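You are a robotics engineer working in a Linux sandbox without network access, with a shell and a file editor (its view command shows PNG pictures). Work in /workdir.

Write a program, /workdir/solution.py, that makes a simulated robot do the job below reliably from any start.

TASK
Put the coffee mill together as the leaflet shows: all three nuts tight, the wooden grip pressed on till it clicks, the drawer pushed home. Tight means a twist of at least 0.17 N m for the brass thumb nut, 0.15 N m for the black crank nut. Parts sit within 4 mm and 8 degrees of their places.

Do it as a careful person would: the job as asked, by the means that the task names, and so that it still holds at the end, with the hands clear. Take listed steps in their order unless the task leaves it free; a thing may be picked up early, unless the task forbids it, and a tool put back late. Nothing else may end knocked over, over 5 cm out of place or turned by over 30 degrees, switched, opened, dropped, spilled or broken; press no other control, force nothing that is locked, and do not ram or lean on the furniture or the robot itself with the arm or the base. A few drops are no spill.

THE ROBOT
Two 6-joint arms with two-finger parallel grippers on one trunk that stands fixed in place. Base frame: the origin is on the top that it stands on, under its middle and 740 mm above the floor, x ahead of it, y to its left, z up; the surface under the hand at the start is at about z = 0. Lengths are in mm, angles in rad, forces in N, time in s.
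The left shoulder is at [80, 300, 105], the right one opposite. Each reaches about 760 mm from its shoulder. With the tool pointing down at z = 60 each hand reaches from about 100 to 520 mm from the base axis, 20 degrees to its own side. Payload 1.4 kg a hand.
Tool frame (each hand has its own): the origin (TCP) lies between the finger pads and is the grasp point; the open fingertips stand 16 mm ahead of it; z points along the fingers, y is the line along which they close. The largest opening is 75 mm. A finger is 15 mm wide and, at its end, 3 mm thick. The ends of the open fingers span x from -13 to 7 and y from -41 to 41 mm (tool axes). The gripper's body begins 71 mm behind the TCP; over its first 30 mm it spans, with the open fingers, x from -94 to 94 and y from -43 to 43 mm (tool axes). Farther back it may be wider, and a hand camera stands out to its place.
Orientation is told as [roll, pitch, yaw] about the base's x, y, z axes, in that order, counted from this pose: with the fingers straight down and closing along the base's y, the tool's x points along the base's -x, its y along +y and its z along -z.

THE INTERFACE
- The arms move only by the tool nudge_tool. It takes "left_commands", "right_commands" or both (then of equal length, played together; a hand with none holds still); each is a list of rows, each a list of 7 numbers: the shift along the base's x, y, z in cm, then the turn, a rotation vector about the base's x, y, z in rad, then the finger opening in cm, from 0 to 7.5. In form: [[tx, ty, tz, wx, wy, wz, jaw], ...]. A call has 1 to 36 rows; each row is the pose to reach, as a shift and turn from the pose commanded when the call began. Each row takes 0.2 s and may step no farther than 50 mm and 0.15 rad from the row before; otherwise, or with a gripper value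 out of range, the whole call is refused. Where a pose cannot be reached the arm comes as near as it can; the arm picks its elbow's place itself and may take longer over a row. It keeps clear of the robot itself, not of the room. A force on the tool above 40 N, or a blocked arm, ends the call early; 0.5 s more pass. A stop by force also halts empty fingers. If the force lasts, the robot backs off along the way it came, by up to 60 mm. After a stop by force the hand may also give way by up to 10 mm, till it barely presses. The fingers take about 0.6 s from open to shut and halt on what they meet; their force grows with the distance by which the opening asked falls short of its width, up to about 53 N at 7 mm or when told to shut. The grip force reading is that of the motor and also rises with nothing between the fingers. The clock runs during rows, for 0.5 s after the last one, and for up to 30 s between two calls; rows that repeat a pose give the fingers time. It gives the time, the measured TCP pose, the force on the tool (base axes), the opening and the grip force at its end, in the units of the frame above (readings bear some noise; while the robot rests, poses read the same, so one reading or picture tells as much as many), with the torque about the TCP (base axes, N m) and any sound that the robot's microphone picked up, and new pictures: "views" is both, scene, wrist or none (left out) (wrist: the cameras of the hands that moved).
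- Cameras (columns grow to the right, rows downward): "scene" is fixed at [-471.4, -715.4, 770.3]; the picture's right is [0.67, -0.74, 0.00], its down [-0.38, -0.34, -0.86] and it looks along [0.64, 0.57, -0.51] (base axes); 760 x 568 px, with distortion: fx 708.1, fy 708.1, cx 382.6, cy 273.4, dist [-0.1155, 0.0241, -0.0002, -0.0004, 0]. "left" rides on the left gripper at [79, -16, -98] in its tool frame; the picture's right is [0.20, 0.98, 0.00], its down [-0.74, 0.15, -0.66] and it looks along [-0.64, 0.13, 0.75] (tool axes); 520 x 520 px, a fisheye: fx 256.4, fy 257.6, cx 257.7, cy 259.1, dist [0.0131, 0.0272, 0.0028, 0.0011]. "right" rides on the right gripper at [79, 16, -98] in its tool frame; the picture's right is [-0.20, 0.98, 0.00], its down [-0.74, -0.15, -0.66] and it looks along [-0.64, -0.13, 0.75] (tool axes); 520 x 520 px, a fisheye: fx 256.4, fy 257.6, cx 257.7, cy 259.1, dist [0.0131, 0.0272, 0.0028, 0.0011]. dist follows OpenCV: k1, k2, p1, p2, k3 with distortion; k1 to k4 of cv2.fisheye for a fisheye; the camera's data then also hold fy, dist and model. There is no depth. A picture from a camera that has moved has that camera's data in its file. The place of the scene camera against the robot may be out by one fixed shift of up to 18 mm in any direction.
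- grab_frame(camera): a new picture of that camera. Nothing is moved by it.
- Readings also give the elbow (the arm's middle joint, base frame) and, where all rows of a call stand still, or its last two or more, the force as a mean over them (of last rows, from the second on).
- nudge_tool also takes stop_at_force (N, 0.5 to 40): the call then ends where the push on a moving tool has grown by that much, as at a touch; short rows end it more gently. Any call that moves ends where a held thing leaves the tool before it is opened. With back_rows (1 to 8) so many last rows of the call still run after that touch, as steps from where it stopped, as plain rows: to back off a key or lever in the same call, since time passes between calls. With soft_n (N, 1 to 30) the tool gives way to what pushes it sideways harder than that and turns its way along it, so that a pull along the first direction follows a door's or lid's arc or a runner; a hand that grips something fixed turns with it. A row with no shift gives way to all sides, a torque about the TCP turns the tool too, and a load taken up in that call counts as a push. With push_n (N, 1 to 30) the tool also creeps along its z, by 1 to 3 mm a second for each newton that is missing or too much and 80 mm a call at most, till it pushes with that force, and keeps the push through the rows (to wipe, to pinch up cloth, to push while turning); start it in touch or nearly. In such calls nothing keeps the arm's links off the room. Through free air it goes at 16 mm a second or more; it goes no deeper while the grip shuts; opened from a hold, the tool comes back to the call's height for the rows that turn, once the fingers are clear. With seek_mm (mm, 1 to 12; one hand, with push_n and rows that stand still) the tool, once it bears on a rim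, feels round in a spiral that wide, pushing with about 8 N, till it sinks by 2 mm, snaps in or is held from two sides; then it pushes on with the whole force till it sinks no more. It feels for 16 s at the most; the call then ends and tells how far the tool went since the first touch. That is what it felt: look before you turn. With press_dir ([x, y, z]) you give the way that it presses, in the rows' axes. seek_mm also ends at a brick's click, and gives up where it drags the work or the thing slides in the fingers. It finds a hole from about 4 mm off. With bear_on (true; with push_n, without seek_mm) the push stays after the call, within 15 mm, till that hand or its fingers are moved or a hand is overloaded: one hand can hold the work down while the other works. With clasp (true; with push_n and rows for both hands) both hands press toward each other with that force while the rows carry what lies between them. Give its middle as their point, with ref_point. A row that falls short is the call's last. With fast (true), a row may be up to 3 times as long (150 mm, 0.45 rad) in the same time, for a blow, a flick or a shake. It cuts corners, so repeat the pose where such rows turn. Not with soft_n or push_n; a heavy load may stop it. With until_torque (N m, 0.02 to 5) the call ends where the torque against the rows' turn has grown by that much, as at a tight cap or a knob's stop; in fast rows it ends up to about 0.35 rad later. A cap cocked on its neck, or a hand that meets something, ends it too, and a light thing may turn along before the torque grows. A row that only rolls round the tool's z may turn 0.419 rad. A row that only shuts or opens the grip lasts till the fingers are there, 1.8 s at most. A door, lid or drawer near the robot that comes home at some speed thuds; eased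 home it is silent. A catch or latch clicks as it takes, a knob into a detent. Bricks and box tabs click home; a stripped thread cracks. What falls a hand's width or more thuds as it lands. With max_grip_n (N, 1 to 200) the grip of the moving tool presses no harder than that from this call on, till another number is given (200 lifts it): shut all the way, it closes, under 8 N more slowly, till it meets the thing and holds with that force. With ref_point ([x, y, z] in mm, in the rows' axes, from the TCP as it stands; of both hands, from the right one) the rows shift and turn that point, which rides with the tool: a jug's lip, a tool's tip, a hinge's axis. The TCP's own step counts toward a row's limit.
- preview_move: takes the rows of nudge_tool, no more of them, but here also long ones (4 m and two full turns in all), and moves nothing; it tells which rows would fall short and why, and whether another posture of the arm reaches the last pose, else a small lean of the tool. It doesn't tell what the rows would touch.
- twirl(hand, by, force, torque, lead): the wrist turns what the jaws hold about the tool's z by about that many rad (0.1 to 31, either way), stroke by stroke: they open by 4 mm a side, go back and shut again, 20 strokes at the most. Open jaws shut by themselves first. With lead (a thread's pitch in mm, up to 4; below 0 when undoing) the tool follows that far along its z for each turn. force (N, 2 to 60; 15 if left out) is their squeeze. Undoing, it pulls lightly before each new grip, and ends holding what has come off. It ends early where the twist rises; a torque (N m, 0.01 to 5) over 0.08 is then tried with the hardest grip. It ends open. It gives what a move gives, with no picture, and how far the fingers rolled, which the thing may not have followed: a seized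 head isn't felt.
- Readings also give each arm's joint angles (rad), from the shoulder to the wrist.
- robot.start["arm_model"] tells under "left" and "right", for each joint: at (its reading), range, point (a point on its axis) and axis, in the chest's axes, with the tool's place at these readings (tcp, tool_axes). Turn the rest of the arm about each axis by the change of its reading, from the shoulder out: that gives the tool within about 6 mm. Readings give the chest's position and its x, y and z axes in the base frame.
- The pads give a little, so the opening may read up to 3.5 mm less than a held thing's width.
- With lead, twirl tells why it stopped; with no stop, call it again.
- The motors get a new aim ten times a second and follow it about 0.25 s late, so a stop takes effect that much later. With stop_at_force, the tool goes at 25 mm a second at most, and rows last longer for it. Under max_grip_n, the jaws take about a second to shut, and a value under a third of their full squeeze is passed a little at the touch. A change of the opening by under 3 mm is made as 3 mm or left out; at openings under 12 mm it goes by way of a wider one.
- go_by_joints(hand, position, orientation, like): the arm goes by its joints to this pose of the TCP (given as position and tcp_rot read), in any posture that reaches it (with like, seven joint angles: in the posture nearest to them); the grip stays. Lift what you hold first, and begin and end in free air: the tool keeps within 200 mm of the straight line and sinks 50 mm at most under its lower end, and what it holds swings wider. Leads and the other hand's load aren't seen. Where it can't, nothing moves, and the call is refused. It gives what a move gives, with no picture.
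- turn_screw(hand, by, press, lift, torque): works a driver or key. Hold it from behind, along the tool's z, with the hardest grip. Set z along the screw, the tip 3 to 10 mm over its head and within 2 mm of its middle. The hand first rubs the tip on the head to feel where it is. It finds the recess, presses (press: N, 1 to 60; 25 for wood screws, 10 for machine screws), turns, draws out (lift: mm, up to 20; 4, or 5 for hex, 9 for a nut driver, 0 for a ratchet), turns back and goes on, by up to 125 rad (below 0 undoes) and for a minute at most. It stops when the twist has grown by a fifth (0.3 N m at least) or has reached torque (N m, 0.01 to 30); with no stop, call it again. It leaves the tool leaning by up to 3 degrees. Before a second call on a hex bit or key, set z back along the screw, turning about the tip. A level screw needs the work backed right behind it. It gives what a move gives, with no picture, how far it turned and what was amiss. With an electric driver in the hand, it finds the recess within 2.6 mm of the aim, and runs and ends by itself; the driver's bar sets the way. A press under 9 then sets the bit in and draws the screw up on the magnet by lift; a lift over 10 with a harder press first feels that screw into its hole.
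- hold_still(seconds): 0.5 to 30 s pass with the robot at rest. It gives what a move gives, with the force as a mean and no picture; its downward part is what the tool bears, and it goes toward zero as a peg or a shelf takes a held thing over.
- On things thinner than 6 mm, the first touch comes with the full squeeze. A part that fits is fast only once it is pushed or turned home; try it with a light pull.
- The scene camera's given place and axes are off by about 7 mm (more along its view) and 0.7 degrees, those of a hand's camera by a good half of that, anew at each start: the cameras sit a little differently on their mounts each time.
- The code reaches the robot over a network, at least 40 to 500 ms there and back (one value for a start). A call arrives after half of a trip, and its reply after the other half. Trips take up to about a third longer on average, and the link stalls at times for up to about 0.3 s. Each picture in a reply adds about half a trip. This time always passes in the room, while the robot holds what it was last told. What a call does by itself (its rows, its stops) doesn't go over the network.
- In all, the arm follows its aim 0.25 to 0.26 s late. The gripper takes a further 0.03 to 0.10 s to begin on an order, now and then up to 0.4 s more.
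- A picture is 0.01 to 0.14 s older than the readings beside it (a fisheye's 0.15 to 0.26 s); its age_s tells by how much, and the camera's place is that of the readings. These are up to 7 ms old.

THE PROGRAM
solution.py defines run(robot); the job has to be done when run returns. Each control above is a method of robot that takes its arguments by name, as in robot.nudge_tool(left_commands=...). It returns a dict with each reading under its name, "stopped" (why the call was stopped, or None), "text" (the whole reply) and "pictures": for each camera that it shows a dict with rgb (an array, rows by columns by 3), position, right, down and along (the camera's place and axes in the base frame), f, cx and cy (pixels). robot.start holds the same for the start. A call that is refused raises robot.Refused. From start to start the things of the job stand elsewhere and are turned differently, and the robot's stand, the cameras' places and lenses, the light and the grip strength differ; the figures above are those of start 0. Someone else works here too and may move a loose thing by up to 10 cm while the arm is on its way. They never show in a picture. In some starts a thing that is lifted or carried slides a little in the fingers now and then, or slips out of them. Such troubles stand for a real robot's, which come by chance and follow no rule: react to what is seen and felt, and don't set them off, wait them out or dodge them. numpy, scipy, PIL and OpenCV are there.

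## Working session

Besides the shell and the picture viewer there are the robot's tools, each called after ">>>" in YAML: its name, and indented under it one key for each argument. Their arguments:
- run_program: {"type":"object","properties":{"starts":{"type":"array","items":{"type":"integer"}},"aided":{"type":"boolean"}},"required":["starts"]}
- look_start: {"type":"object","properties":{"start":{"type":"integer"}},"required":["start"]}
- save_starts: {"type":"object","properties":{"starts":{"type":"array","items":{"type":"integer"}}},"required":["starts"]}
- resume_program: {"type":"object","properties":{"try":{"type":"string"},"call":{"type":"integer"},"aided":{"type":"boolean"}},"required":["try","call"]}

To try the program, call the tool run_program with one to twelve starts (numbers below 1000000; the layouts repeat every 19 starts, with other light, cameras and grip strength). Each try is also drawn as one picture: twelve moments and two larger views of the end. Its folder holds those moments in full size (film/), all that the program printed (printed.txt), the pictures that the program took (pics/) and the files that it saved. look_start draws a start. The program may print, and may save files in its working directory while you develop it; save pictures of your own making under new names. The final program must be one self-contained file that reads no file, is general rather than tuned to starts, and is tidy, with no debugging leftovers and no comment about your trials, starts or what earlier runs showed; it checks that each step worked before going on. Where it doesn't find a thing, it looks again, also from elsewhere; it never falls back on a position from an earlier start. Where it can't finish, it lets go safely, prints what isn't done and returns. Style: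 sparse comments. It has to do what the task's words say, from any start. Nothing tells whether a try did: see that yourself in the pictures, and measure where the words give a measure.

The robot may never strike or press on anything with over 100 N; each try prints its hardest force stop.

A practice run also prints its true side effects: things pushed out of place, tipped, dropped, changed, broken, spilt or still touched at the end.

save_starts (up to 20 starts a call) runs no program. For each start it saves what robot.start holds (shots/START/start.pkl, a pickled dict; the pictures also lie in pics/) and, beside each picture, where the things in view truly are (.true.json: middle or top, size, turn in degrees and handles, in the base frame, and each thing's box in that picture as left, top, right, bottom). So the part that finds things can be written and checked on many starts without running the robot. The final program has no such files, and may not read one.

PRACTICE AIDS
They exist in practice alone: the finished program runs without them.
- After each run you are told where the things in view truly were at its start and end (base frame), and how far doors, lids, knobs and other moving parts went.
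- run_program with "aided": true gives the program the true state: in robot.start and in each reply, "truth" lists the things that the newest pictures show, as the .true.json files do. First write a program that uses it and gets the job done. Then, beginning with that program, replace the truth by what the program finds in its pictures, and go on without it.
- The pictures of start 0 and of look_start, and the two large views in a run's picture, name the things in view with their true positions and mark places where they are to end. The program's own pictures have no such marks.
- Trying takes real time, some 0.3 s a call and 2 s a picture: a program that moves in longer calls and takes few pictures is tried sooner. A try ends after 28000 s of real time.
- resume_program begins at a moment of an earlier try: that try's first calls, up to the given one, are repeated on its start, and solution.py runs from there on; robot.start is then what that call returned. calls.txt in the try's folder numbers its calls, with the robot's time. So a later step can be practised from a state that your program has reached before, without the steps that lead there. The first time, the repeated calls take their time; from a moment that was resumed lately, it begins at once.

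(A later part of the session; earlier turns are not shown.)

```bash
cd /workdir/dev && cat kin.py cam.py solids.py
```

```text
import numpy as np
import cv2
from collections import namedtuple
from functools import lru_cache
from scipy.spatial import ConvexHull
from scipy.spatial.transform import Rotation

UP = np.array([0.0, 0.0, 1.0])
DOWN = np.diag([-1.0, 1.0, -1.0])
WRIST_TO_TCP = np.array([44.0, 0.0, 166.3])
Q_LOW = np.array([-2.5, -1.5, 0.06, -1.53, -1.5, -2.05])
Q_HIGH = np.array([2.5, 2.03, 3.0, 1.53, 1.5, 2.05])


def vec(*a):
    return np.array(a, float)


def unit(v):
    return v / np.linalg.norm(v)


def rot(w):
    return cv2.Rodrigues(np.asarray(w, float))[0]


def rotvec(R):
    return Rotation.from_matrix(R).as_rotvec()


def rx(a):
    c, s = np.cos(a), np.sin(a)
    return np.array([[1, 0, 0], [0, c, -s], [0, s, c]])


def ry(a):
    c, s = np.cos(a), np.sin(a)
    return np.array([[c, 0, s], [0, 1, 0], [-s, 0, c]])


def rz(a):
    c, s = np.cos(a), np.sin(a)
    return np.array([[c, -s, 0], [s, c, 0], [0, 0, 1]])


def wrap(a, period=2 * np.pi):
    return (a + period / 2) % period - period / 2


def pose(R=np.eye(3), p=(0, 0, 0)):
    T = np.eye(4)
    T[:3, :3], T[:3, 3] = R, p
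    return T


def inv(T):
    return pose(T[:3, :3].T, -T[:3, :3].T @ T[:3, 3])


def apply(T, pts):
    return np.asarray(pts, float) @ T[:3, :3].T + T[:3, 3]


def shoulder(side):
    return vec(60, 300 if side == 'left' else -300, 105)


def forward(side, q):
    A = rz(q[0])
    elbow = shoulder(side) + A @ (vec(20, 0, 0) + ry(q[1]) @ vec(0, 0, 264))
    pitch = elbow + A @ ry(q[1] + q[2]) @ vec(-60, 0, 245)
    B = A @ ry(q[1] + q[2] + q[3])
    R = B @ rx(q[4]) @ rz(q[5])
    return pose(R, pitch + 74 * B[:, 2] + R @ WRIST_TO_TCP)


def inverse(side, T):
    R = T[:3, :3]
    w = T[:3, 3] - R @ WRIST_TO_TCP - shoulder(side)
    q1 = np.arctan2(w[1], w[0])
    L = rz(-q1) @ R
    q5 = -np.arcsin(np.clip(L[1, 2], -1, 1))
    s = np.arctan2(L[0, 2], L[2, 2]) % (2 * np.pi)
    q6 = np.arctan2(L[1, 0], L[1, 1])
    r, z = np.hypot(w[0], w[1]) - 20 - 74 * np.sin(s), w[2] - 74 * np.cos(s)
    a, b = 264.0, np.hypot(60, 245)
    c = (r * r + z * z - a * a - b * b) / (2 * a * b)
    if abs(c) > 0.995:
        return None
    bend = np.arccos(c)
    q2 = np.arctan2(r, z) - np.arctan2(b * np.sin(bend), a + b * c)
    q3 = bend + np.arctan2(60, 245)
    return vec(q1, q2, q3, s - q2 - q3, q5, q6)


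def margin(q):
    return -9.0 if q is None else min((q - Q_LOW).min(), (Q_HIGH - q).min())


def hand_frame(yaw, tilt=0.0, roll=0.0):
    return rz(yaw) @ ry(-tilt) @ DOWN @ rz(roll)


def read_pose(r, side):
    return pose(Rotation.from_euler('xyz', r[side + '_tcp_rot']).as_matrix() @ DOWN, r[side + '_position'])


def read_joints(r, side):
    a = r[side + '_joint angles']
    s = -1 if side == 'left' else 1
    return vec(s * a[0], a[1], a[3], a[4], s * (a[5] - np.pi / 2), s * a[6])
class Lens:
    def __init__(self, pic):
        self.f = vec(pic['f'], pic.get('fy', pic['f']))
        self.c = vec(pic['cx'], pic['cy'])
        self.k = np.array(pic.get('dist', np.zeros(5)), float)
        self.fisheye = pic.get('model') == 'fisheye'

    def radius(self, t):
        k, t2 = self.k, t * t
        return t * (1 + t2 * (k[0] + t2 * (k[1] + t2 * (k[2] + t2 * k[3]))))

    def project(self, P):
        P = np.asarray(P, float)
        if self.fisheye:
            r = np.maximum(np.hypot(P[..., 0], P[..., 1]), 1e-9)
            xy = P[..., :2] * (self.radius(np.arctan2(r, P[..., 2])) / r)[..., None]
        else:
            xy = P[..., :2] / np.maximum(P[..., 2:], 1e-3)
            r2 = np.minimum((xy * xy).sum(-1, keepdims=True), 1.5)
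            xy = xy * (1 + r2 * (self.k[0] + r2 * self.k[1]))
        return xy * self.f + self.c

    def rays(self, uv):
        xy = (np.asarray(uv, float) - self.c) / self.f
        d = np.maximum(np.hypot(xy[..., 0], xy[..., 1]), 1e-9)
        t = d.copy()
        for _ in range(12):
            t = t * d / (self.radius(t) if self.fisheye else t * (1 + t * t * (self.k[0] + t * t * self.k[1])))
        if not self.fisheye:
            t = np.arctan(t)
        return np.concatenate([xy * (np.sin(t) / d)[..., None], np.cos(t)[..., None]], -1)


def camera_pose(pic):
    R = np.array([pic['right'], pic['down'], pic['along']], float).T
    u, _, vt = np.linalg.svd(R)
    return pose(u @ vt, pic['position'])
class Lathe:
    """Solid of revolution about z; the (r, z) outline runs anticlockwise."""

    def __init__(self, outline, at=(0, 0, 0), R=np.eye(3)):
        self.T = pose(R, at)
        self.Ti = inv(self.T)
        self.a = np.array(outline, float)
        self.d = np.roll(self.a, -1, 0) - self.a
        self.length = np.linalg.norm(self.d, axis=1)
        self.n = np.c_[self.d[:, 1], -self.d[:, 0]] / self.length[:, None]
        self.crease = (self.n * np.roll(self.n, 1, 0)).sum(1) < 0.85
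        self.low = self.a[:, 1].min() - 1
        grid = np.zeros((int((self.a[:, 1].max() - self.low + 2) * 4), int(self.a[:, 0].max() * 4 + 8)), np.uint8)
        cv2.fillPoly(grid, [np.round((self.a - [0, self.low]) * 64).astype(np.int32)], 1, shift=4)
        self.grid = cv2.erode(grid, np.ones((5, 5), np.uint8)) > 0
        ring = np.arange(16) * np.pi / 8
        self.corners = apply(self.T, [(r * np.cos(t), r * np.sin(t), z) for r, z in self.a for t in ring])

    def inside(self, P):
        P = apply(self.Ti, P)
        h, w = self.grid.shape
        i = np.clip((P[..., 2] - self.low) * 4 + 0.5, 0, h - 1).astype(int)
        j = np.minimum(np.hypot(P[..., 0], P[..., 1]) * 4 + 0.5, w - 1).astype(int)
        return self.grid[i, j]

    def edges(self, eye, step):
        """Edge samples seen from the eye: points, tangents, kinds (0 none, 1 crease, 2 contour)."""
        e = apply(self.Ti, eye)
        rho, phi = np.hypot(e[0], e[1]) + 1e-6, np.arctan2(e[1], e[0])
        offset = self.n[:, 1] * (e[2] - self.a[:, 1]) - self.n[:, 0] * self.a[:, 0]
        i, u = spread(np.where(self.a[:, 0] > 0.1, np.maximum(2 * np.pi * self.a[:, 0] / step, 10), 0))
        t = phi + 2 * np.pi * u
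        here = self.n[i, 0] * rho * np.cos(t - phi) + offset[i] > 0
        last = self.n[i - 1, 0] * rho * np.cos(t - phi) + offset[i - 1] > 0
        P = [np.c_[self.a[i, 0] * np.cos(t), self.a[i, 0] * np.sin(t), self.a[i, 1]]]
        D = [np.c_[-np.sin(t), np.cos(t), 0 * t]]
        kind = [np.where(here != last, 2, here & self.crease[i])]
        wall = (np.abs(self.n[:, 0]) > 0.05) & (self.a[:, 0] + self.d[:, 0] / 2 > 0.1)
        i, u = spread(np.where(wall, self.length / step + 0.5, 0))
        c = -offset[i] / (self.n[i, 0] * rho)
        r, z = (self.a[i] + self.d[i] * u[:, None]).T
        dr, dz = (self.d[i] / self.length[i, None]).T
        for sign in (-1, 1):
            t = phi + sign * np.arccos(np.clip(c, -1, 1))
            P.append(np.c_[r * np.cos(t), r * np.sin(t), z])
            D.append(np.c_[dr * np.cos(t), dr * np.sin(t), dz])
            kind.append(2 * ((np.abs(c) < 1) & (self.n[i, 0] > 0)))
        return apply(self.T, np.vstack(P)), np.vstack(D) @ self.T[:3, :3].T, np.concatenate(kind)


class Hull:
    """Convex solid spanned by its corners."""

    def __init__(self, corners):
        self.corners = np.array(corners, float)
        hull = ConvexHull(self.corners)
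        self.planes = np.unique(hull.equations.round(5), axis=0)
        ends, faces = [], []
        for f, around in enumerate(hull.neighbors):
            for k, g in enumerate(around):
                if g > f and hull.equations[f, :3] @ hull.equations[g, :3] < 0.9999:
                    ends.append(sorted(np.delete(hull.simplices[f], k)))
                    faces.append(hull.equations[[f, g]])
        order = sorted(range(len(ends)), key=ends.__getitem__)
        ends, self.faces = self.corners[np.array(ends)[order]], np.array(faces)[order]
        self.a, self.d = ends[:, 0], ends[:, 1] - ends[:, 0]
        self.length = np.linalg.norm(self.d, axis=1)
        self.crease = (self.faces[:, 0, :3] * self.faces[:, 1, :3]).sum(1) < 0.85

    def inside(self, P):
        return (P @ self.planes[:, :3].T + self.planes[:, 3]).max(-1) < -0.35

    def edges(self, eye, step):
        front = self.faces[..., :3] @ eye + self.faces[..., 3] > 0
        kind = np.where(front[:, 0] != front[:, 1], 2, front[:, 0] & self.crease)
        i, u = spread(self.length / step + 0.5)
        kind = np.minimum(kind[i], self.limit[i, (u * 40).astype(int)])
        return self.a[i] + self.d[i] * u[:, None], self.d[i] / self.length[i, None], kind

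    def join(self, shape):
        """Drops edges that run flush into a neighbouring solid."""
        P = self.a[:, None] + self.d[:, None] * ((np.arange(40) + 0.5) / 40)[:, None]
        n, m = 0.7 * self.faces[:, None, 0, :3], 0.7 * self.faces[:, None, 1, :3]
        covered = shape.inside(P + n - m) | shape.inside(P - n + m)
        self.limit = np.where(covered, shape.inside(P + n + m), 2)


def spread(counts):
    counts = counts.astype(int)
    i = np.repeat(np.arange(len(counts)), counts)
    return i, (np.arange(len(i)) - (np.cumsum(counts) - counts)[i] + 0.5) / counts[i]


def box(x0, x1, y0, y1, z0, z1):
    return Hull([(x, y, z) for x in (x0, x1) for y in (y0, y1) for z in (z0, z1)])


def tube(inner, outer, z0, z1, at=(0, 0, 0)):
    return Lathe([(inner, z0), (outer, z0), (outer, z1), (inner, z1)], at)


class Shape:
    def __init__(self, *solids):
        self.solids = solids
        self.corners = np.vstack([s.corners for s in solids])
        self.low, self.high = self.corners.min(0), self.corners.max(0)
        self.middle = (self.low + self.high) / 2
        self.radius = np.linalg.norm(self.corners - self.middle, axis=1).max()
        self.bounds = [(s.corners.min(0) - 0.5, s.corners.max(0) + 0.5) for s in solids]
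        self.steps = [round(np.linalg.norm(high - low) / 45, 1) for low, high in self.bounds]
        for s in solids:
            if isinstance(s, Hull):
                s.join(self)

    def inside(self, P):
        flat = P.reshape(-1, 3)
        hit = np.zeros(len(flat), bool)
        for s, (low, high) in zip(self.solids, self.bounds):
            near = np.flatnonzero((flat[:, 2] > low[2]) & (flat[:, 2] < high[2]))
            near = near[((flat[near] > low) & (flat[near] < high)).all(1)]
            if len(near):
                hit[near] |= s.inside(flat[near])
        return hit.reshape(P.shape[:-1])

    def hides(self, P, eye):
        """Which points are hidden from the eye by this shape (both in its frame)."""
        far = np.linalg.norm(eye - P, axis=1)
        ray = (eye - P) / far[:, None]
        ray[np.abs(ray) < 1e-6] = 1e-6
        a, b = (self.low - P) / ray, (self.high - P) / ray
        t0, t1 = np.maximum(np.minimum(a, b).max(1), 0.7), np.minimum(np.maximum(a, b).min(1), far)
        hidden, k = np.zeros(len(P), bool), np.flatnonzero(t1 > t0)
        if len(k):
            u = np.linspace(0, 1, int(min(14 + (t1 - t0).max() / 2, 60))) ** 1.5
            t = t0[k, None] + (t1 - t0)[k, None] * u
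            hidden[k] = self.inside(P[k, None] + ray[k, None] * t[..., None]).any(1)
        return hidden

    def all_edges(self, eye, step):
        found = [s.edges(eye, max(step, least)) for s, least in zip(self.solids, self.steps)]
        return [np.concatenate(a) for a in zip(*found)]

    def edges(self, eye, step):
        P, D, kind = self.all_edges(eye, step)
        k = np.flatnonzero(kind)
        k = k[~self.hides(P[k], eye)]
        return P[k], D[k], kind[k], k
```

```bash
cd /workdir/dev && cat view.py parts.py
```

```text
class View:
    """A picture with its lens, its camera pose and its colour gradients."""

    def __init__(self, pic, C=None):
        self.lens = Lens(pic)
        self.C = camera_pose(pic) if C is None else C
        self.rgb = np.asarray(pic['rgb'])[..., :3].astype(np.float32)
        smooth = cv2.GaussianBlur(self.rgb, (0, 0), 0.8)
        self.gx = cv2.Sobel(smooth, -1, 1, 0, scale=0.125)
        self.gy = cv2.Sobel(smooth, -1, 0, 1, scale=0.125)
        self.level = cv2.GaussianBlur(smooth.mean(2), (0, 0), 1.5) + 25
        h, w = self.level.shape
        y, x = np.mgrid[:h, :w]
        self.valid = (x > 2) & (y > 2) & (x < w - 3) & (y < h - 3)
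        if self.lens.fisheye:
            self.valid &= np.hypot(x - w / 2, y - h / 2) < 0.555 * w
        self.depth = np.where(self.valid, 1e4, 0).astype(np.float32)
        self.depth[372:] = 0
        self.log = np.log(smooth + 4)
        self.screens, self.materials = [], None

    def on_plane(self, uv, z):
        rays = self.lens.rays(uv) @ self.C[:3, :3].T
        return self.C[:3, 3] + rays * (z - self.C[2, 3]) / np.minimum(rays[..., 2:], -1e-3)

    def balance(self, table):
        """Sets the colours against that of the table top, which it measures if enough of it is in view."""
        uv = np.argwhere(self.valid[::5, ::5])[:, ::-1] * 5
        x, y, _ = self.on_plane(uv, 0).T
        colour = self.log[uv[:, 1], uv[:, 0]][(np.abs(x - 290) < 290) & (np.abs(y) < 600)]
        green = colour[(colour[:, 1] - colour[:, 0] > 0.09) & (colour[:, 1] > 3.9)]
        if len(green) > 250:
            table = np.median(green[green[:, 1] > np.percentile(green[:, 1], 30)], 0)
        r, g, b = (self.log - np.float32(table)).transpose(2, 0, 1)
        self.colour = np.dstack([r - g, b - g, g])
        return table

    def mask_hand(self, mount, gap):
        """Notes for each pixel how far the camera sees before its own hand is in the way."""
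        top, bottom = 180, 366
        y, x = np.mgrid[top:bottom:2, :self.depth.shape[1]:2]
        rays = self.lens.rays(np.stack([x, y], -1) + 0.5) @ mount[:3, :3].T
        near = np.full(x.shape, 1e4, np.float32)
        for sign in (1, -1):
            eye, ray = mount[:3, 3] * [1, sign, 1] - [0, gap / 2, 0], rays * [1, sign, 1]
            for part in FINGER.solids:
                slope = ray @ part.planes[:, :3].T + 1e-9
                t = (0.6 - part.planes[:, 3] - part.planes[:, :3] @ eye) / slope
                enter, leave = np.where(slope < 0, t, 0).max(-1), np.where(slope > 0, t, 1e4).min(-1)
                near = np.where(enter < leave, np.minimum(near, enter + 3), near)
        near = cv2.erode(np.kron(near, np.ones((2, 2))).astype(np.float32), np.ones((3, 3), np.uint8))
        self.depth[top:bottom] = np.minimum(self.depth[top:bottom], near[:, :self.depth.shape[1]])
        self.depth[bottom:] = 0
        self.valid = self.depth > 1e3

    def sees(self, uv, far=1e3):
        h, w = self.depth.shape
        row, col = np.clip(uv[..., 1] + 0.5, 0, h - 1).astype(int), np.clip(uv[..., 0] + 0.5, 0, w - 1).astype(int)
        return self.depth[row, col] > far

    def pixels(self, P):
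        return self.lens.project(apply(inv(self.C), P))

    def outline(self, shape, T, others=(), px=3.0):
        """Visible edge samples of a shape whose pose in the camera's frame is T."""
        eye = inv(T)[:3, 3]
        step = px * np.linalg.norm(eye - shape.middle) / self.lens.f[0]
        P, D, kind, index = shape.edges(eye, step)
        Q = apply(T, P)
        uv = self.lens.project(Q)
        along = self.lens.project(Q + 0.1 * D @ T[:3, :3].T) - uv
        size = np.linalg.norm(along, axis=1)
        far = np.linalg.norm(Q, axis=1)
        keep = self.sees(uv, far) & (Q[:, 2] > 5) & (size * far > 0.03 * self.lens.f[0])
        for other, U in [*others, *self.screens]:
            if other is not shape and keep.any():
                Ui = inv(U)
                keep[keep] = ~other.hides(apply(Ui, Q[keep]), Ui[:3, 3])
        along = along[keep] / size[keep, None]
        return Outline(P[keep], uv[keep], np.c_[-along[:, 1], along[:, 0]], kind[keep], far[keep], index[keep], step)

    def across(self, uv, normal):
        """Gradient across the edge, and how far it stands out as an edge of that direction (0 to 1)."""
        gx, gy = sample(self.gx, uv), sample(self.gy, uv)
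        nx, ny = normal[..., :1], normal[..., 1:]
        g2, t2 = ((gx * nx + gy * ny) ** 2).sum(-1), ((gy * nx - gx * ny) ** 2).sum(-1)
        contrast = g2 / (0.055 * sample(self.level, uv)) ** 2
        return np.sqrt(g2), contrast / (1 + contrast) * (g2 / (g2 + t2 + 1e-6)) ** 3

    def peaks(self, line, reach):
        s = np.arange(-reach - 1.0, reach + 2)
        uv = line.uv[:, None] + line.normal[:, None] * s[:, None]
        g, quality = self.across(uv, line.normal[:, None])
        a, b, c = g[:, :-2], g[:, 1:-1], g[:, 2:]
        top = (b > a) & (b >= c) & self.sees(uv[:, 1:-1], line.far[:, None])
        place = s[1:-1] + np.where(top, 0.5 * (a - c) / np.minimum(a - 2 * b + c, -1e-6), 0)
        return place, top * quality[:, 1:-1] * np.sqrt(b / (g.max(1, keepdims=True) + 1e-6))


Outline = namedtuple('Outline', 'points uv normal kind far index step')
Fit = namedtuple('Fit', 'x cov score seen')


def sample(image, uv):
    flat = np.ascontiguousarray(uv, np.float32).reshape(-1, 2)
    if not len(flat):
        return np.zeros(uv.shape[:-1] + image.shape[2:], np.float32)
    grid = np.resize(flat, (-(-len(flat) // 256), 256, 2))
    out = cv2.remap(image, grid, None, cv2.INTER_LINEAR, borderMode=cv2.BORDER_REPLICATE)
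    return out.reshape((-1,) + image.shape[2:])[:len(flat)].reshape(uv.shape[:-1] + image.shape[2:])


def moved(T, x, about=None):
    """T shifted by x[:3] and turned by x[3:] about a point (outer axes)."""
    R, c = rot(x[3:6]), T[:3, 3] if about is None else about
    return pose(R @ T[:3, :3], R @ (T[:3, 3] - c) + c + x[:3])


def match(place, quality, shift, width):
    gap = place - shift[:, None]
    w = quality * np.exp(-0.5 * (gap / width) ** 2)
    total = w.sum(1)
    return (w * place).sum(1) / (total + 1e-9), total / (total + 0.2), total


def fit(items, poses, prior, x=None, reaches=(7, 4, 2, 2)):
    """Edge fit of the (view, shape) items; poses(x) gives their poses in the cameras' frames."""
    prior = np.asarray(prior, float)
    info = np.diag(prior ** -2.0) if prior.ndim == 1 else np.linalg.inv(prior)
    n = len(info)
    x = np.zeros(n) if x is None else np.array(x, float)
    H, score, seen = info, np.zeros(len(items)), np.zeros(len(items), int)
    for reach in reaches:
        Ts, nudged = poses(x), [poses(x + 1e-4 * e) for e in np.eye(n)]
        J, found, owner, weight = [], [], [], []
        for k, (view, shape) in enumerate(items):
            others = [(s, T) for (v, s), T in zip(items, Ts) if v is view]
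            line = view.outline(shape, Ts[k], others)
            dT = np.array([U[k][:3] for U in nudged])
            uv = view.lens.project(line.points @ dT[:, :, :3].transpose(0, 2, 1) + dT[:, None, :, 3])
            J.append(((uv - line.uv) * line.normal).sum(-1).T / 1e-4)
            found.append(view.peaks(line, reach))
            owner.append(np.full(len(line.uv), k))
            weight.append(np.where(line.kind == 2, 1.0, 0.4))
        J, owner, weight = np.vstack(J), np.concatenate(owner), np.concatenate(weight)
        place, quality = (np.vstack(a) for a in zip(*found))
        dx = np.zeros(n)
        for width in np.geomspace(max(reach / 1.6, 1.0), max(reach / 4, 0.7), 8):
            target, w, _ = match(place, quality, J @ dx, width)
            w = w * weight / (2.5 * width ** 2)
            H = info + J.T @ (J * w[:, None])
            dx = np.linalg.solve(H, J.T @ (w * target) - info @ x)
        x = x + dx
        support = np.minimum(match(place, quality, J @ dx, 0.8)[2], 1)
        seen = np.bincount(owner, minlength=len(items))
        score = np.bincount(owner, support * weight, len(items)) / (np.bincount(owner, weight, len(items)) + 1e-6)
    return Fit(x, np.linalg.inv(H), score, seen)
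def loft(*sections):
    corners = [[(x, y, z) for x in (far, near) for y in (inner, outer)] for z, far, near, inner, outer in sections]
    return Shape(*(Hull(a + b) for a, b in zip(corners, corners[1:])))


def stepped(bore, neck, step, radius, height):
    return Shape(Lathe([(bore, 0), (neck, 0), (neck, step), (radius, step), (radius, height), (bore, height)]))


FINGER = loft((13.5, -2.05, 7.87, -0.59, 2.27), (10.8, -7.0, 6.96, -0.43, 3.37), (-11.85, -29.2, 6.96, 0.89, 7.38),
              (-54.1, -66.1, 6.96, 3.36, 24.9), (-62.0, -74.1, 6.96, 3.82, 24.9))
STUDS = [vec(47, 47, 0), vec(-47, -47, 0)]
TOP = 83.9
BOARD = 8.0

SHAPES = dict(
    board=Shape(box(-120, 120, -100, 100, 0, BOARD)),
    leaflet=Shape(Hull([(x, y + d, z) for x in (-210, 210) for y, z in ((-96.5, 0), (37, 265)) for d in (0, 3)]),
                  box(-210, 210, -95, 96.5, 0, 2)),
    dish=Shape(Lathe([(0, 0), (18, 0), (26, 20), (23.5, 20), (17, 4), (0, 4)]),
               Lathe([(17.5 * np.sin(a), 22 - 17.5 * np.cos(a)) for a in np.linspace(0, np.pi, 13)])),
    body=Shape(
        box(-66.7, 66.7, -66.7, 66.7, 0, 11.9), box(-57.2, -29.2, -57.2, 57.2, 11, 73.4),
        box(29.2, 57.2, -57.2, 57.2, 11, 73.4), box(-56, 56, -56.6, 56.6, 50.6, 73.4), box(-56, 56, 49, 56.6, 11, 72),
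        box(-64.9, 64.9, -64.9, 64.9, 72.4, TOP), tube(23.1, 25.7, TOP, 87.6), tube(15.2, 15.25, TOP, TOP + 0.05),
        *(tube(0, 2.85, TOP - 1, 96, s) for s in STUDS)),
    ring=Shape(Lathe([(14.6, 0), (21.7, 0), (21.7, 16), (18.3, 16)])),
    spindle=Shape(
        Lathe([(0, 0), (3, 0), (3, 15), (13.5, 15), (13.5, 26.5), (5.4, 42.2), (4.9, 42.2), (4.9, 88.3), (0, 88.3)]),
        box(-3.25, 3.25, -3.25, 3.25, 87.3, 98.5), tube(0, 2.9, 97.5, 110.2)),
    cup=Shape(tube(14.8, 17.9, BOARD, 33)),
    hopper=Shape(
        Lathe([(26.8, 0), (29.75, 0), (29.75, 16.8), (24.15, 21.7), (29.2, 34.8), (30.4, 52.1), (27.65, 52.1),
               (26.7, 34.8), (18.3, 21.7), (26.8, 15.8)]), tube(8.35, 11.8, 46, 50.1),
        *(s for g in (-1, 1) for s in (box(g * 28, g * 60.5, -8.8, 8.8, 0.6, 4.7), box(g * 11, g * 28.6, -2.8, 2.8, 46, 49.3),
                                       tube(3.6, 10.9, 0.6, 4.7, (g * 66.5, 0, 0))))),
    nut=stepped(3.1, 7.25, 7.1, 12.4, 18.7),
    bush=stepped(5.1, 7.95, 8.65, 11.95, 16.5),
    cover=Shape(Lathe([(12.8, 0), (30.4, 0), (30.4, 3.25), (17.7, 3.25), (17.7, 12.6), (12.8, 12.6)])),
    crank=Shape(
        box(-10, -3.25, -10, 10, 0, 12.2), box(3.25, 10, -10, 10, 0, 12.2), box(-10, 10, -10, -3.25, 0, 12.2),
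        box(-10, 10, 3.25, 10, 0, 12.2), box(9, 81, -5.7, 5.7, 4.5, 9), tube(0, 8.9, 4.1, 11, (85.2, 0, 0)),
        tube(0, 3.95, 10, 28.2, (85.2, 0, 0))),
    washer=Shape(tube(4.2, 10.75, 0, 2.8)),
    cap=Shape(Lathe([(0, 12), (3.1, 12), (3.1, 0), (7.8, 0), (7.8, 10.8), (14, 10.8), (14, 19.9), (12.6, 21.6),
                     (9.3, 23.1), (0, 23.6)])),
    grip=Shape(Lathe([(0, 18), (4.4, 18), (4.4, 0), (8.75, 0), (9.6, 6.5), (13.2, 17), (14.4, 24.5), (13.6, 29.5),
                      (11.3, 33), (7.5, 35.2), (0, 35.8)])),
    drawer=Shape(
        box(-27.7, -24.4, -1, 95.5, 0.5, 36.8), box(24.4, 27.7, -1, 95.5, 0.5, 36.8), box(-27.7, 27.7, 92.2, 95.5, 0.5, 36.8),
        box(-27.7, 27.7, -1, 2.5, 0.5, 36.8), box(-27.7, 27.7, -1, 95.5, 0.5, 3.8), box(-37.7, 37.7, -7.1, 0, 0, 45.75),
        Lathe([(0, 0), (3, 0), (3, 11.7), (8.75, 11.7), (8.75, 19.5), (0, 19.5)], (0, -7.1, 22.5), rx(np.pi / 2))))


def block(x0, x1, y0, y1, z0, z1):
    return pose(p=((x0 + x1) / 2, (y0 + y1) / 2, (z0 + z1) / 2)), vec(x1 - x0, y1 - y0, z1 - z0) / 2, False


def post(radius, z0, z1, x=0, y=0):
    return pose(p=(x, y, (z0 + z1) / 2)), vec(radius, radius, (z1 - z0) / 2), True


BULK = dict(
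    board=[block(-120, 120, -100, 100, 0, BOARD)],
    leaflet=[(pose(rx(-0.467), (0, -27, 132)), vec(212, 5, 150), False), block(-210, 210, -97, 97, 0, 3)],
    dish=[post(27, 0, 21), post(18, 0, 40)],
    pegs=[post(5, 0, 20, -85, 55), block(45, 55, 47, 73, 0, 13), block(80, 90, -16, 16, 0, 16)],
    body=[block(-67.5, 67.5, -67.5, 67.5, 0, 12), block(-58, 58, -58, 58, 0, TOP), block(-65, 65, -65, 65, 72, TOP),
          post(26, TOP, 88), *(post(3, TOP, 97, *s[:2]) for s in STUDS)],
    ring=[post(22, 0, 16)], spindle=[post(13.5, 0, 35), post(5, 0, 88), post(4, 0, 111)], cup=[post(18, 0, 33)],
    hopper=[post(30.5, 0, 52), block(-77.5, 77.5, -10, 10, 0, 5)],
    nut=[post(7.5, 0, 8), post(12.5, 7, 19)], bush=[post(8, 0, 9), post(12, 8.5, 17)],
    cover=[post(30.5, 0, 3.5), post(18, 0, 13)],
    crank=[block(-10, 10, -10, 10, 0, 12), block(0, 85, -6, 6, 4, 9), post(9, 4, 11, 85), post(4, 4, 29, 85)],
    washer=[post(11, 0, 3)], cap=[post(8, 0, 11), post(14, 11, 24)], grip=[post(10, 0, 10), post(14.5, 10, 36)],
    drawer=[block(-28, 28, 0, 96, 0, 37), block(-38, 38, -7, 0, 0, 46), block(-9, 9, -27, 0, 13, 32)])


def kind(name):
    return name.rstrip('12')


@lru_cache(None)
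def load_balls(name):
    """Small balls that cover a carried thing's corners."""
    corners = np.unique(np.rint(SHAPES[name].corners / 7), axis=0, return_index=True)[1]
    return np.c_[SHAPES[name].corners[corners], np.full(len(corners), 1.5)]


def placed(bulk, T):
    return [(T @ U, half, round_) for U, half, round_ in bulk]


class Obstacles:
    """Blocks and posts, with the clearance that they leave to a set of balls."""

    def __init__(self, items):
        self.items = list(items)
        frames = np.array([inv(U) for U, _, _ in self.items])
        self.R, self.t = frames[:, :3, :3], frames[:, :3, 3]
        self.half = np.array([h for _, h, _ in self.items])
        self.round = np.array([r for _, _, r in self.items])

    def distances(self, P, pick=slice(None)):
        L = np.abs(P @ self.R[pick].transpose(0, 2, 1) + self.t[pick, None])
        round_ = self.round[pick]
        L[round_, :, 0], L[round_, :, 1] = np.hypot(L[round_, :, 0], L[round_, :, 1]), 0
        L -= self.half[pick, None]
        return np.linalg.norm(np.maximum(L, 0), axis=2) + np.minimum(L.max(2), 0)

    def clearance(self, balls, enough=40.0):
        low, high = balls[:, :3].min(0), balls[:, :3].max(0)
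        reach = np.linalg.norm(high - low) / 2 + balls[:, 3].max() + enough
        near = self.distances(((low + high) / 2)[None])[:, 0] < reach
        return (self.distances(balls[:, :3], near) - balls[:, 3]).min(initial=enough)
```

```bash
cd /workdir/dev && cat arm.py calib.py
```

```text
class Trouble(Exception):
    """A step did not go as planned."""


def finger_balls():
    z = vec(16, 11, -12, -54, -71)
    far, inner, outer = vec(-2, -7, -29, -66, -94), vec(0, 0, 1, 3.5, 4), vec(3, 3.5, 7.5, 25, 25)
    balls = []
    for h in (14.3, 9.5, 4, -2, -9, -17, -26, -36, -47, -59, -68):
        x0, y0, y1 = (np.interp(-h, -z, a) for a in (far, inner, outer))
        r = (y1 - y0) / 2
        for x in np.linspace(x0 + r, 7 - r * 0.8, int((7 - x0) / (r + 4)) + 1):
            balls.append((x, y0 + r, h, r))
    return np.array(balls)


FINGER_BALLS = finger_balls()
PALM_BALLS = np.array([(x, y, -84, 16) for x in (-72, -44, -14, -4) for y in (-48, -24, 0, 24, 48)]
                      + [(-44, 0, z, 35) for z in (-110, -140, -170)] + [(-80, 0, -112, 24)])
CALIBRATION_SPREAD = np.r_[0.01, 0.01, [0.045] * 4, 14, 4, 7, [0.008] * 3, 0.003, 0.007, 0.01, 0.015, [1.0] * 3, [0.005] * 3]


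def carry(T, balls):
    return np.c_[apply(T, balls[:, :3]), balls[:, 3]]


def skeleton(side, q):
    """Points on the joints' axes and the axes, from the base out."""
    A, foot = rz(q[0]), shoulder(side)
    hub = foot + 20 * A[:, 0]
    elbow = hub + A @ ry(q[1]) @ vec(0, 0, 264)
    pitch = elbow + A @ ry(q[1] + q[2]) @ vec(-60, 0, 245)
    B = A @ ry(q[1] + q[2] + q[3])
    return np.array([foot, hub, elbow, pitch, pitch + 74 * B[:, 2]]), np.array([UP, A[:, 1], A[:, 1], A[:, 1], B[:, 0]])


def weight_torques(side, q):
    points, axes = skeleton(side, q)
    masses = vec(1.3, 1.0, 0.45, 1.1)
    middles = np.vstack([(points[1:4] + points[2:5]) / 2, apply(forward(side, q), (-38, 0, -120))])
    moments = np.cumsum((masses[:, None] * middles)[::-1], 0)[::-1] - np.cumsum(masses[::-1])[::-1, None] * points[1:]
    return 9.81e-3 * (moments[:, 0] * axes[1:, 1] - moments[:, 1] * axes[1:, 0])


def real_pose(side, q, theta, torques=None):
    """Where the tool really is at these readings: joint offsets, base error, sag and tool error."""
    q = q + theta[:6]
    q[1:5] += theta[12:16] * (weight_torques(side, q - theta[:6]) if torques is None else torques)
    return moved(forward(side, q) @ pose(rot(theta[19:22]), theta[16:19]), theta[6:12], shoulder(side))


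def apart(A, B):
    return np.linalg.norm(A[:3, 3] - B[:3, 3]), np.linalg.norm(rotvec(A[:3, :3] @ B[:3, :3].T))


def shifted(T, d):
    return pose(T[:3, :3], T[:3, 3] + d)


def change(A, B):
    return np.r_[B[:3, 3] - A[:3, 3], rotvec(B[:3, :3] @ A[:3, :3].T)]


class Arm:
    """One arm. All moves are made as changes from where the tool is read to be."""

    def __init__(self, robot, side, readings):
        self.robot, self.side, self.readings = robot, side, readings
        self.theta = np.zeros(len(CALIBRATION_SPREAD))
        self.mount = inv(read_pose(readings, side)) @ camera_pose(readings['pictures'][side])
        self.table = np.log([102, 125, 106])
        self.jaw = 75.0
        self.held, self.grasp = None, np.eye(4)
        eye = self.mount[:3, 3]
        self.palm = np.vstack([PALM_BALLS, [(*(eye + [4, 0, -8]), 22), (45, eye[1] * 0.7, -120, 12), (15, eye[1] * 0.4, -125, 12)]])

    def get(self, name):
        return self.readings[f'{self.side}_{name}']

    @property
    def q(self):
        q = inverse(self.side, read_pose(self.readings, self.side))
        return read_joints(self.readings, self.side) if q is None else q

    @property
    def tool(self):
        return self.real(self.q)

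    @property
    def gap(self):
        return self.get('finger_gap')

    def real(self, q):
        return real_pose(self.side, q, self.theta)

    def solve(self, T):
        """Joint readings at which the tool really is at T, or None."""
        th = self.theta
        base = moved(np.eye(4), th[6:12], shoulder(self.side))
        q = inverse(self.side, inv(base) @ T @ inv(pose(rot(th[19:22]), th[16:19])))
        if q is None:
            return None
        q = q - th[:6]
        q[1:5] -= th[12:16] * weight_torques(self.side, q)
        return q

    def hand_balls(self, T, gap):
        one = FINGER_BALLS + [0, gap / 2, 0, 0]
        return carry(T, np.vstack([one, one * [1, -1, 1, 1], self.palm]))

    def link_balls(self, q):
        p = skeleton(self.side, q)[0]
        return np.c_[np.vstack([np.linspace(p[2], p[3], 6), p[4:]]), [52, 42, 36, 34, 36, 42, 42]]

    def body_clearance(self, q, hand, obstacles):
        """How far the links keep from the obstacles, and the hand from its own arm."""
        p = skeleton(self.side, q)[0]
        spine = np.vstack([np.linspace(p[0] - [0, 0, 90], p[0], 4), np.linspace(p[1], p[2], 8)[:-2]])
        own = np.linalg.norm(hand[:, None, :3] - spine, axis=2) - hand[:, 3:] - np.r_[[52] * 5, [40] * 5]
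        return min(own.min(), obstacles.clearance(self.link_balls(q)))

    def clearance(self, q, obstacles):
        T = self.real(q)
        hand = self.hand_balls(T, self.gap if self.held else self.jaw)
        if self.held:
            hand = np.vstack([hand, carry(T @ inv(self.grasp), load_balls(kind(self.held)))])
        return min(obstacles.clearance(hand), self.body_clearance(q, hand, obstacles))

    def as_obstacles(self):
        p = skeleton(self.side, self.q)[0]
        hand = [*self.palm[[0, 4, 15, 19]], *self.palm[20:25], (-28, 0, -48, 42), (-8, 0, -15, 26), (0, 0, 4, 16)]
        balls = np.vstack([np.c_[np.linspace(p[1], p[2], 6), [44] * 6], self.link_balls(self.q), carry(self.tool, np.array(hand))])
        return [post(r, z - r, z + r, x, y) for x, y, z, r in balls] + [post(55, 0, 150, *p[0, :2])]

    def play(self, changes, jaws=None, **options):
        """Runs changes of the commanded pose as rows. Returns why it stopped early, or None."""
        jaws = [self.jaw] * len(changes) if jaws is None else jaws
        before = np.zeros(6)
        for first in range(0, len(changes), 36):
            rows = [[*map(float, (x[:3] - before[:3]) / 10), *map(float, rotvec(rot(x[3:]) @ rot(-before[3:]))), float(np.clip(jaw, 0, 75) / 10)]
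                    for x, jaw in zip(changes[first:first + 36], jaws[first:])]
            reply = self.robot.nudge_tool(**{self.side + '_commands': rows}, **options)
            self.readings.update(reply)
            if reply['stopped'] or any('out of reach' in key for key in reply):
                return reply['stopped'] or 'out of reach'
            before = changes[first + len(rows) - 1]
        return None

    def step_to(self, T, start=None):
        """The change of the commanded pose that takes the tool to T."""
        ends = [self.q if start is None else self.solve(start), self.solve(T)]
        if min(map(margin, ends)) < -0.04:
            raise Trouble(f'the {self.side} arm cannot reach there')
        return change(*(forward(self.side, q) for q in ends))

    def slide(self, x, stride=10.0, **options):
        n = int(max(np.linalg.norm(x[:3]) / stride, np.linalg.norm(x[3:]) * 120 / stride)) + 1
        return self.play([x * k / n for k in range(1, n + 1)], **options)

    def line(self, T, stride=10.0, **options):
        stop = self.slide(self.step_to(T), stride, **options)
        if stop:
            raise Trouble(f'the {self.side} hand was stopped: {stop}')

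    def settle(self, T, near=0.35, tries=5):
        for k in range(tries):
            far, angle = apart(self.tool, T)
            if far < near and angle < 0.012 + near / 100:
                break
            if self.slide(self.step_to(T) * (1 if k < 2 else 0.7)):
                raise Trouble(f'the {self.side} hand met something')

    def set_jaw(self, opening, force=None):
        self.jaw = opening
        self.play([np.zeros(6)] * 2, **({'max_grip_n': force} if force else {}))

    def rows_between(self, q0, q1, stride=35.0, swing=0.13):
        n = 1
        while True:
            path = [forward(self.side, q) for q in np.linspace(q0, q1, n + 1)]
            worst = max(max(d / stride, a / swing) for d, a in map(apart, path, path[1:]))
            if worst <= 1:
                return path[1:]
            n = max(n + 1, int(n * worst))

    def route(self, goal, obstacles, room=14.0):
        """Joint waypoints to the goal that keep clear, or None."""
        start = self.q
        ends = [min(room, self.clearance(q, obstacles) - 1.5) for q in (start, goal)]
        places = [self.real(q)[:3, 3] for q in (start, goal)]

        def free(a, b):
            n = int(np.abs(b - a) @ [22, 22, 18, 14, 12, 8]) + 2
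            for u in sorted(np.linspace(0, 1, n), key=lambda u: abs(u - 0.5)):
                q = a + (b - a) * u
                p = forward(self.side, q)[:3, 3]
                need = min(room, *(e + max(np.linalg.norm(p - c) - 25, 0) / 6 for e, c in zip(ends, places)))
                if self.clearance(q, obstacles) < need:
                    return False
            return True

        def raised(q, up):
            T = shifted(self.real(q), UP * up)
            for tilt in np.arange(0, 0.9, 0.1):
                high = self.solve(pose(rot(-tilt * rz(q[0])[:, 1]) @ T[:3, :3], T[:3, 3]))
                if margin(high) > 0:
                    return high
            return q

        if free(start, goal):
            return [goal]
        for up0, up1 in ((40, 40), (90, 40), (40, 90), (90, 90), (150, 60), (60, 150), (150, 150), (220, 220)):
            a, b = raised(start, up0), raised(goal, up1)
            if free(start, a) and free(b, goal) and free(a, b):
                return [a, b, goal]
        random = np.random.default_rng(0)
        trees = [[[start]], [[goal]]]
        for k in range(300):
            mine, other = trees[k % 2], trees[1 - k % 2]
            base = mine[random.integers(len(mine))]
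            q = raised(base[-1], random.uniform(0, 90)) + random.normal(size=6) * random.choice([0.03, 0.1, 0.3])
            if margin(q) > 0 and free(base[-1], q):
                mine.append(base + [q])
                near = min(other, key=lambda branch: np.abs(branch[-1] - q).sum())
                if free(q, near[-1]):
                    way = mine[-1] + near[::-1]
                    return (way if k % 2 == 0 else way[::-1])[1:]
        return None

    def travel(self, goal, obstacles):
        way = self.route(goal, obstacles)
        if way is None:
            raise Trouble(f'there is no free way for the {self.side} arm')
        way = [self.q] + way
        path = [T for a, b in zip(way, way[1:]) for T in self.rows_between(a, b)]
        last = inverse(self.side, path[-2]) if len(path) > 1 else None
        path = path[:-1] + self.rows_between(way[-2] if last is None else last, goal, 12, 0.06)
        stop = self.play([change(forward(self.side, way[0]), T) for T in path])
        if stop:
            raise Trouble(f'the {self.side} arm was stopped on its way: {stop}')

    def snap(self):
        self.play([np.zeros(6)] * 2, views='wrist')
        return self.view()

    def view(self):
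        view = View(self.readings['pictures'][self.side], self.tool @ self.mount)
        view.arm, view.q, view.gap = self, self.q, self.gap
        return view

    def prepare(self, view):
        view.C = self.real(view.q) @ self.mount
        view.mask_hand(self.mount, view.gap)
        self.table = view.balance(self.table)
        return view

    def picture(self):
        return self.prepare(self.snap())
def fit_mount(arm, views):
    """Finds the camera's place on the hand from the outlines of the fingers."""
    mirror = np.diag([1.0, -1, 1, 1])
    fingers = [M @ pose(p=(0, view.gap / 2, 0)) for view in views for M in (np.eye(4), mirror)]
    found = fit([(view, FINGER) for view in views for _ in range(2)], lambda x: [inv(moved(arm.mount, x)) @ U for U in fingers],
                [3, 2, 3, 0.007, 0.007, 0.007], reaches=(14, 10, 7, 5, 3, 2, 2))
    arm.mount = moved(arm.mount, found.x)
    return found


def is_table(view):
    red, blue, _ = view.colour.transpose(2, 0, 1)
    return view.valid & (np.abs(red) < 0.11) & (np.abs(blue) < 0.12)


def is_board(view):
    red, blue, light = view.colour.transpose(2, 0, 1)
    return view.valid & (np.abs(red - 0.34) < 0.09) & (np.abs(blue + 0.1) < 0.11) & (light > -0.25)


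def flat(x, y, yaw, z=0.0):
    return pose(rz(yaw), (x, y, z))


def rough_boards(views):
    """The two boards' places (x, y, yaw) by colour alone."""
    cell = 5.0
    grid = np.stack(np.meshgrid(np.arange(-40, 620, cell), np.arange(-600, 700, cell), [BOARD], indexing='ij'), -1)[:, :, 0]
    votes, count = np.zeros((2, *grid.shape[:2]), np.float32)
    for view in views:
        uv = view.pixels(grid)
        weight = view.sees(uv) * (300 / np.linalg.norm(grid - view.C[:3, 3], axis=2)) ** 3
        wood, table = (sample(mask.astype(np.float32), uv) for mask in (is_board(view), is_table(view)))
        votes += weight * (wood - table)
        count += weight
    votes /= count + 0.3
    around = np.stack(np.meshgrid(*[np.arange(-32, 33) * cell] * 2, indexing='ij'), -1)
    boards = []
    for _ in range(2):
        best = []
        for yaw in np.arange(-np.pi, 0, 0.06):
            inside = (np.abs(around @ rz(yaw)[:2, :2]) < [120, 100]).all(-1).astype(np.float32)
            score = cv2.filter2D(votes, -1, inside / inside.sum(), borderType=cv2.BORDER_CONSTANT)
            best.append((score.max(), *grid.reshape(-1, 3)[score.argmax(), :2], yaw))
        score, *place = max(best)
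        if score < 0.15:
            raise Trouble('the two boards were not found')
        votes[(np.abs(apply(inv(flat(*place)), grid)[..., :2]) < [130, 110]).all(-1)] = -1
        boards.append(place)
    return np.array(boards)


def cameras(views, arms, x):
    n = len(CALIBRATION_SPREAD)
    theta = {arm: x[k * n:(k + 1) * n] for k, arm in enumerate(arms)}
    return [real_pose(view.arm.side, view.q, theta[view.arm]) @ view.arm.mount for view in views]


def adopt(views, arms, x):
    for arm, theta in zip(arms, np.split(x[:len(arms) * len(CALIBRATION_SPREAD)], len(arms))):
        arm.theta = theta
    for view, C in zip(views, cameras(views, arms, x)):
        view.C = C


def rough_calibration(views, arms):
    """Brings the borders between wood and table, as all views see them, onto two rectangles."""
    boards, rays, square = rough_boards(views), [], np.ones((5, 5), np.uint8)
    for view in views:
        wood, table = (cv2.morphologyEx(m.astype(np.uint8), cv2.MORPH_OPEN, square) for m in (is_board(view), is_table(view)))
        uv = np.argwhere(cv2.dilate(wood, square) & cv2.dilate(table, square))[::12, ::-1]
        rays.append(view.lens.rays(uv[np.linalg.norm(view.on_plane(uv, 4) - view.C[:3, 3], axis=1) < 520]))

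    def misses(x):
        rims = [flat(*place) for place in boards + x[-6:].reshape(2, 3)]
        found = []
        for C, ray in zip(cameras(views, arms, x), rays):
            d = ray @ C[:3, :3].T
            far = (5 - C[2, 3]) / d[:, 2]
            off = np.array([(np.abs(apply(inv(T), C[:3, 3] + d * far[:, None])[:, :2]) - [120, 100]).max(1) for T in rims])
            found.append(off.min(0) * 300 / far)
        return np.concatenate(found)

    spread_ = np.r_[np.tile(CALIBRATION_SPREAD, len(arms)), [30, 30, 0.15] * 2]
    x = np.zeros(len(spread_))
    for width in np.geomspace(30, 3, 12):
        r = misses(x)
        J = np.array([misses(x + 1e-4 * e) - r for e in np.diag(spread_)]).T / 1e-4
        w = 0.05 / (width ** 2 * (1 + (r / width) ** 2) ** 2)
        x -= spread_ * np.linalg.solve(J.T @ (J * w[:, None]) + np.eye(len(x)), J.T @ (w * r) + x / spread_)
    adopt(views, arms, x)
    return [flat(*place) for place in boards + x[-6:].reshape(2, 3)]


def calibrate(views, arms, marks, reaches):
    """Edge fit of both arms' errors and of the landmarks, given as (shape, pose); returns their new poses."""
    def places(x):
        return [moved(T, (dx, dy, 0, 0, 0, yaw)) for (_, T), (dx, dy, yaw) in zip(marks, x[-3 * len(marks):].reshape(-1, 3))]

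    def poses(x):
        Ts = places(x)
        return [Ci @ T for Ci in map(inv, cameras(views, arms, x)) for T in Ts]

    prior = np.r_[np.tile(CALIBRATION_SPREAD, len(arms)), [15, 15, 0.1] * len(marks)]
    start = np.r_[np.concatenate([arm.theta for arm in arms]), [0] * 3 * len(marks)]
    found = fit([(view, shape) for view in views for shape, _ in marks], poses, prior * 0.4, start, reaches)
    adopt(views, arms, found.x)
    return places(found.x), found
```

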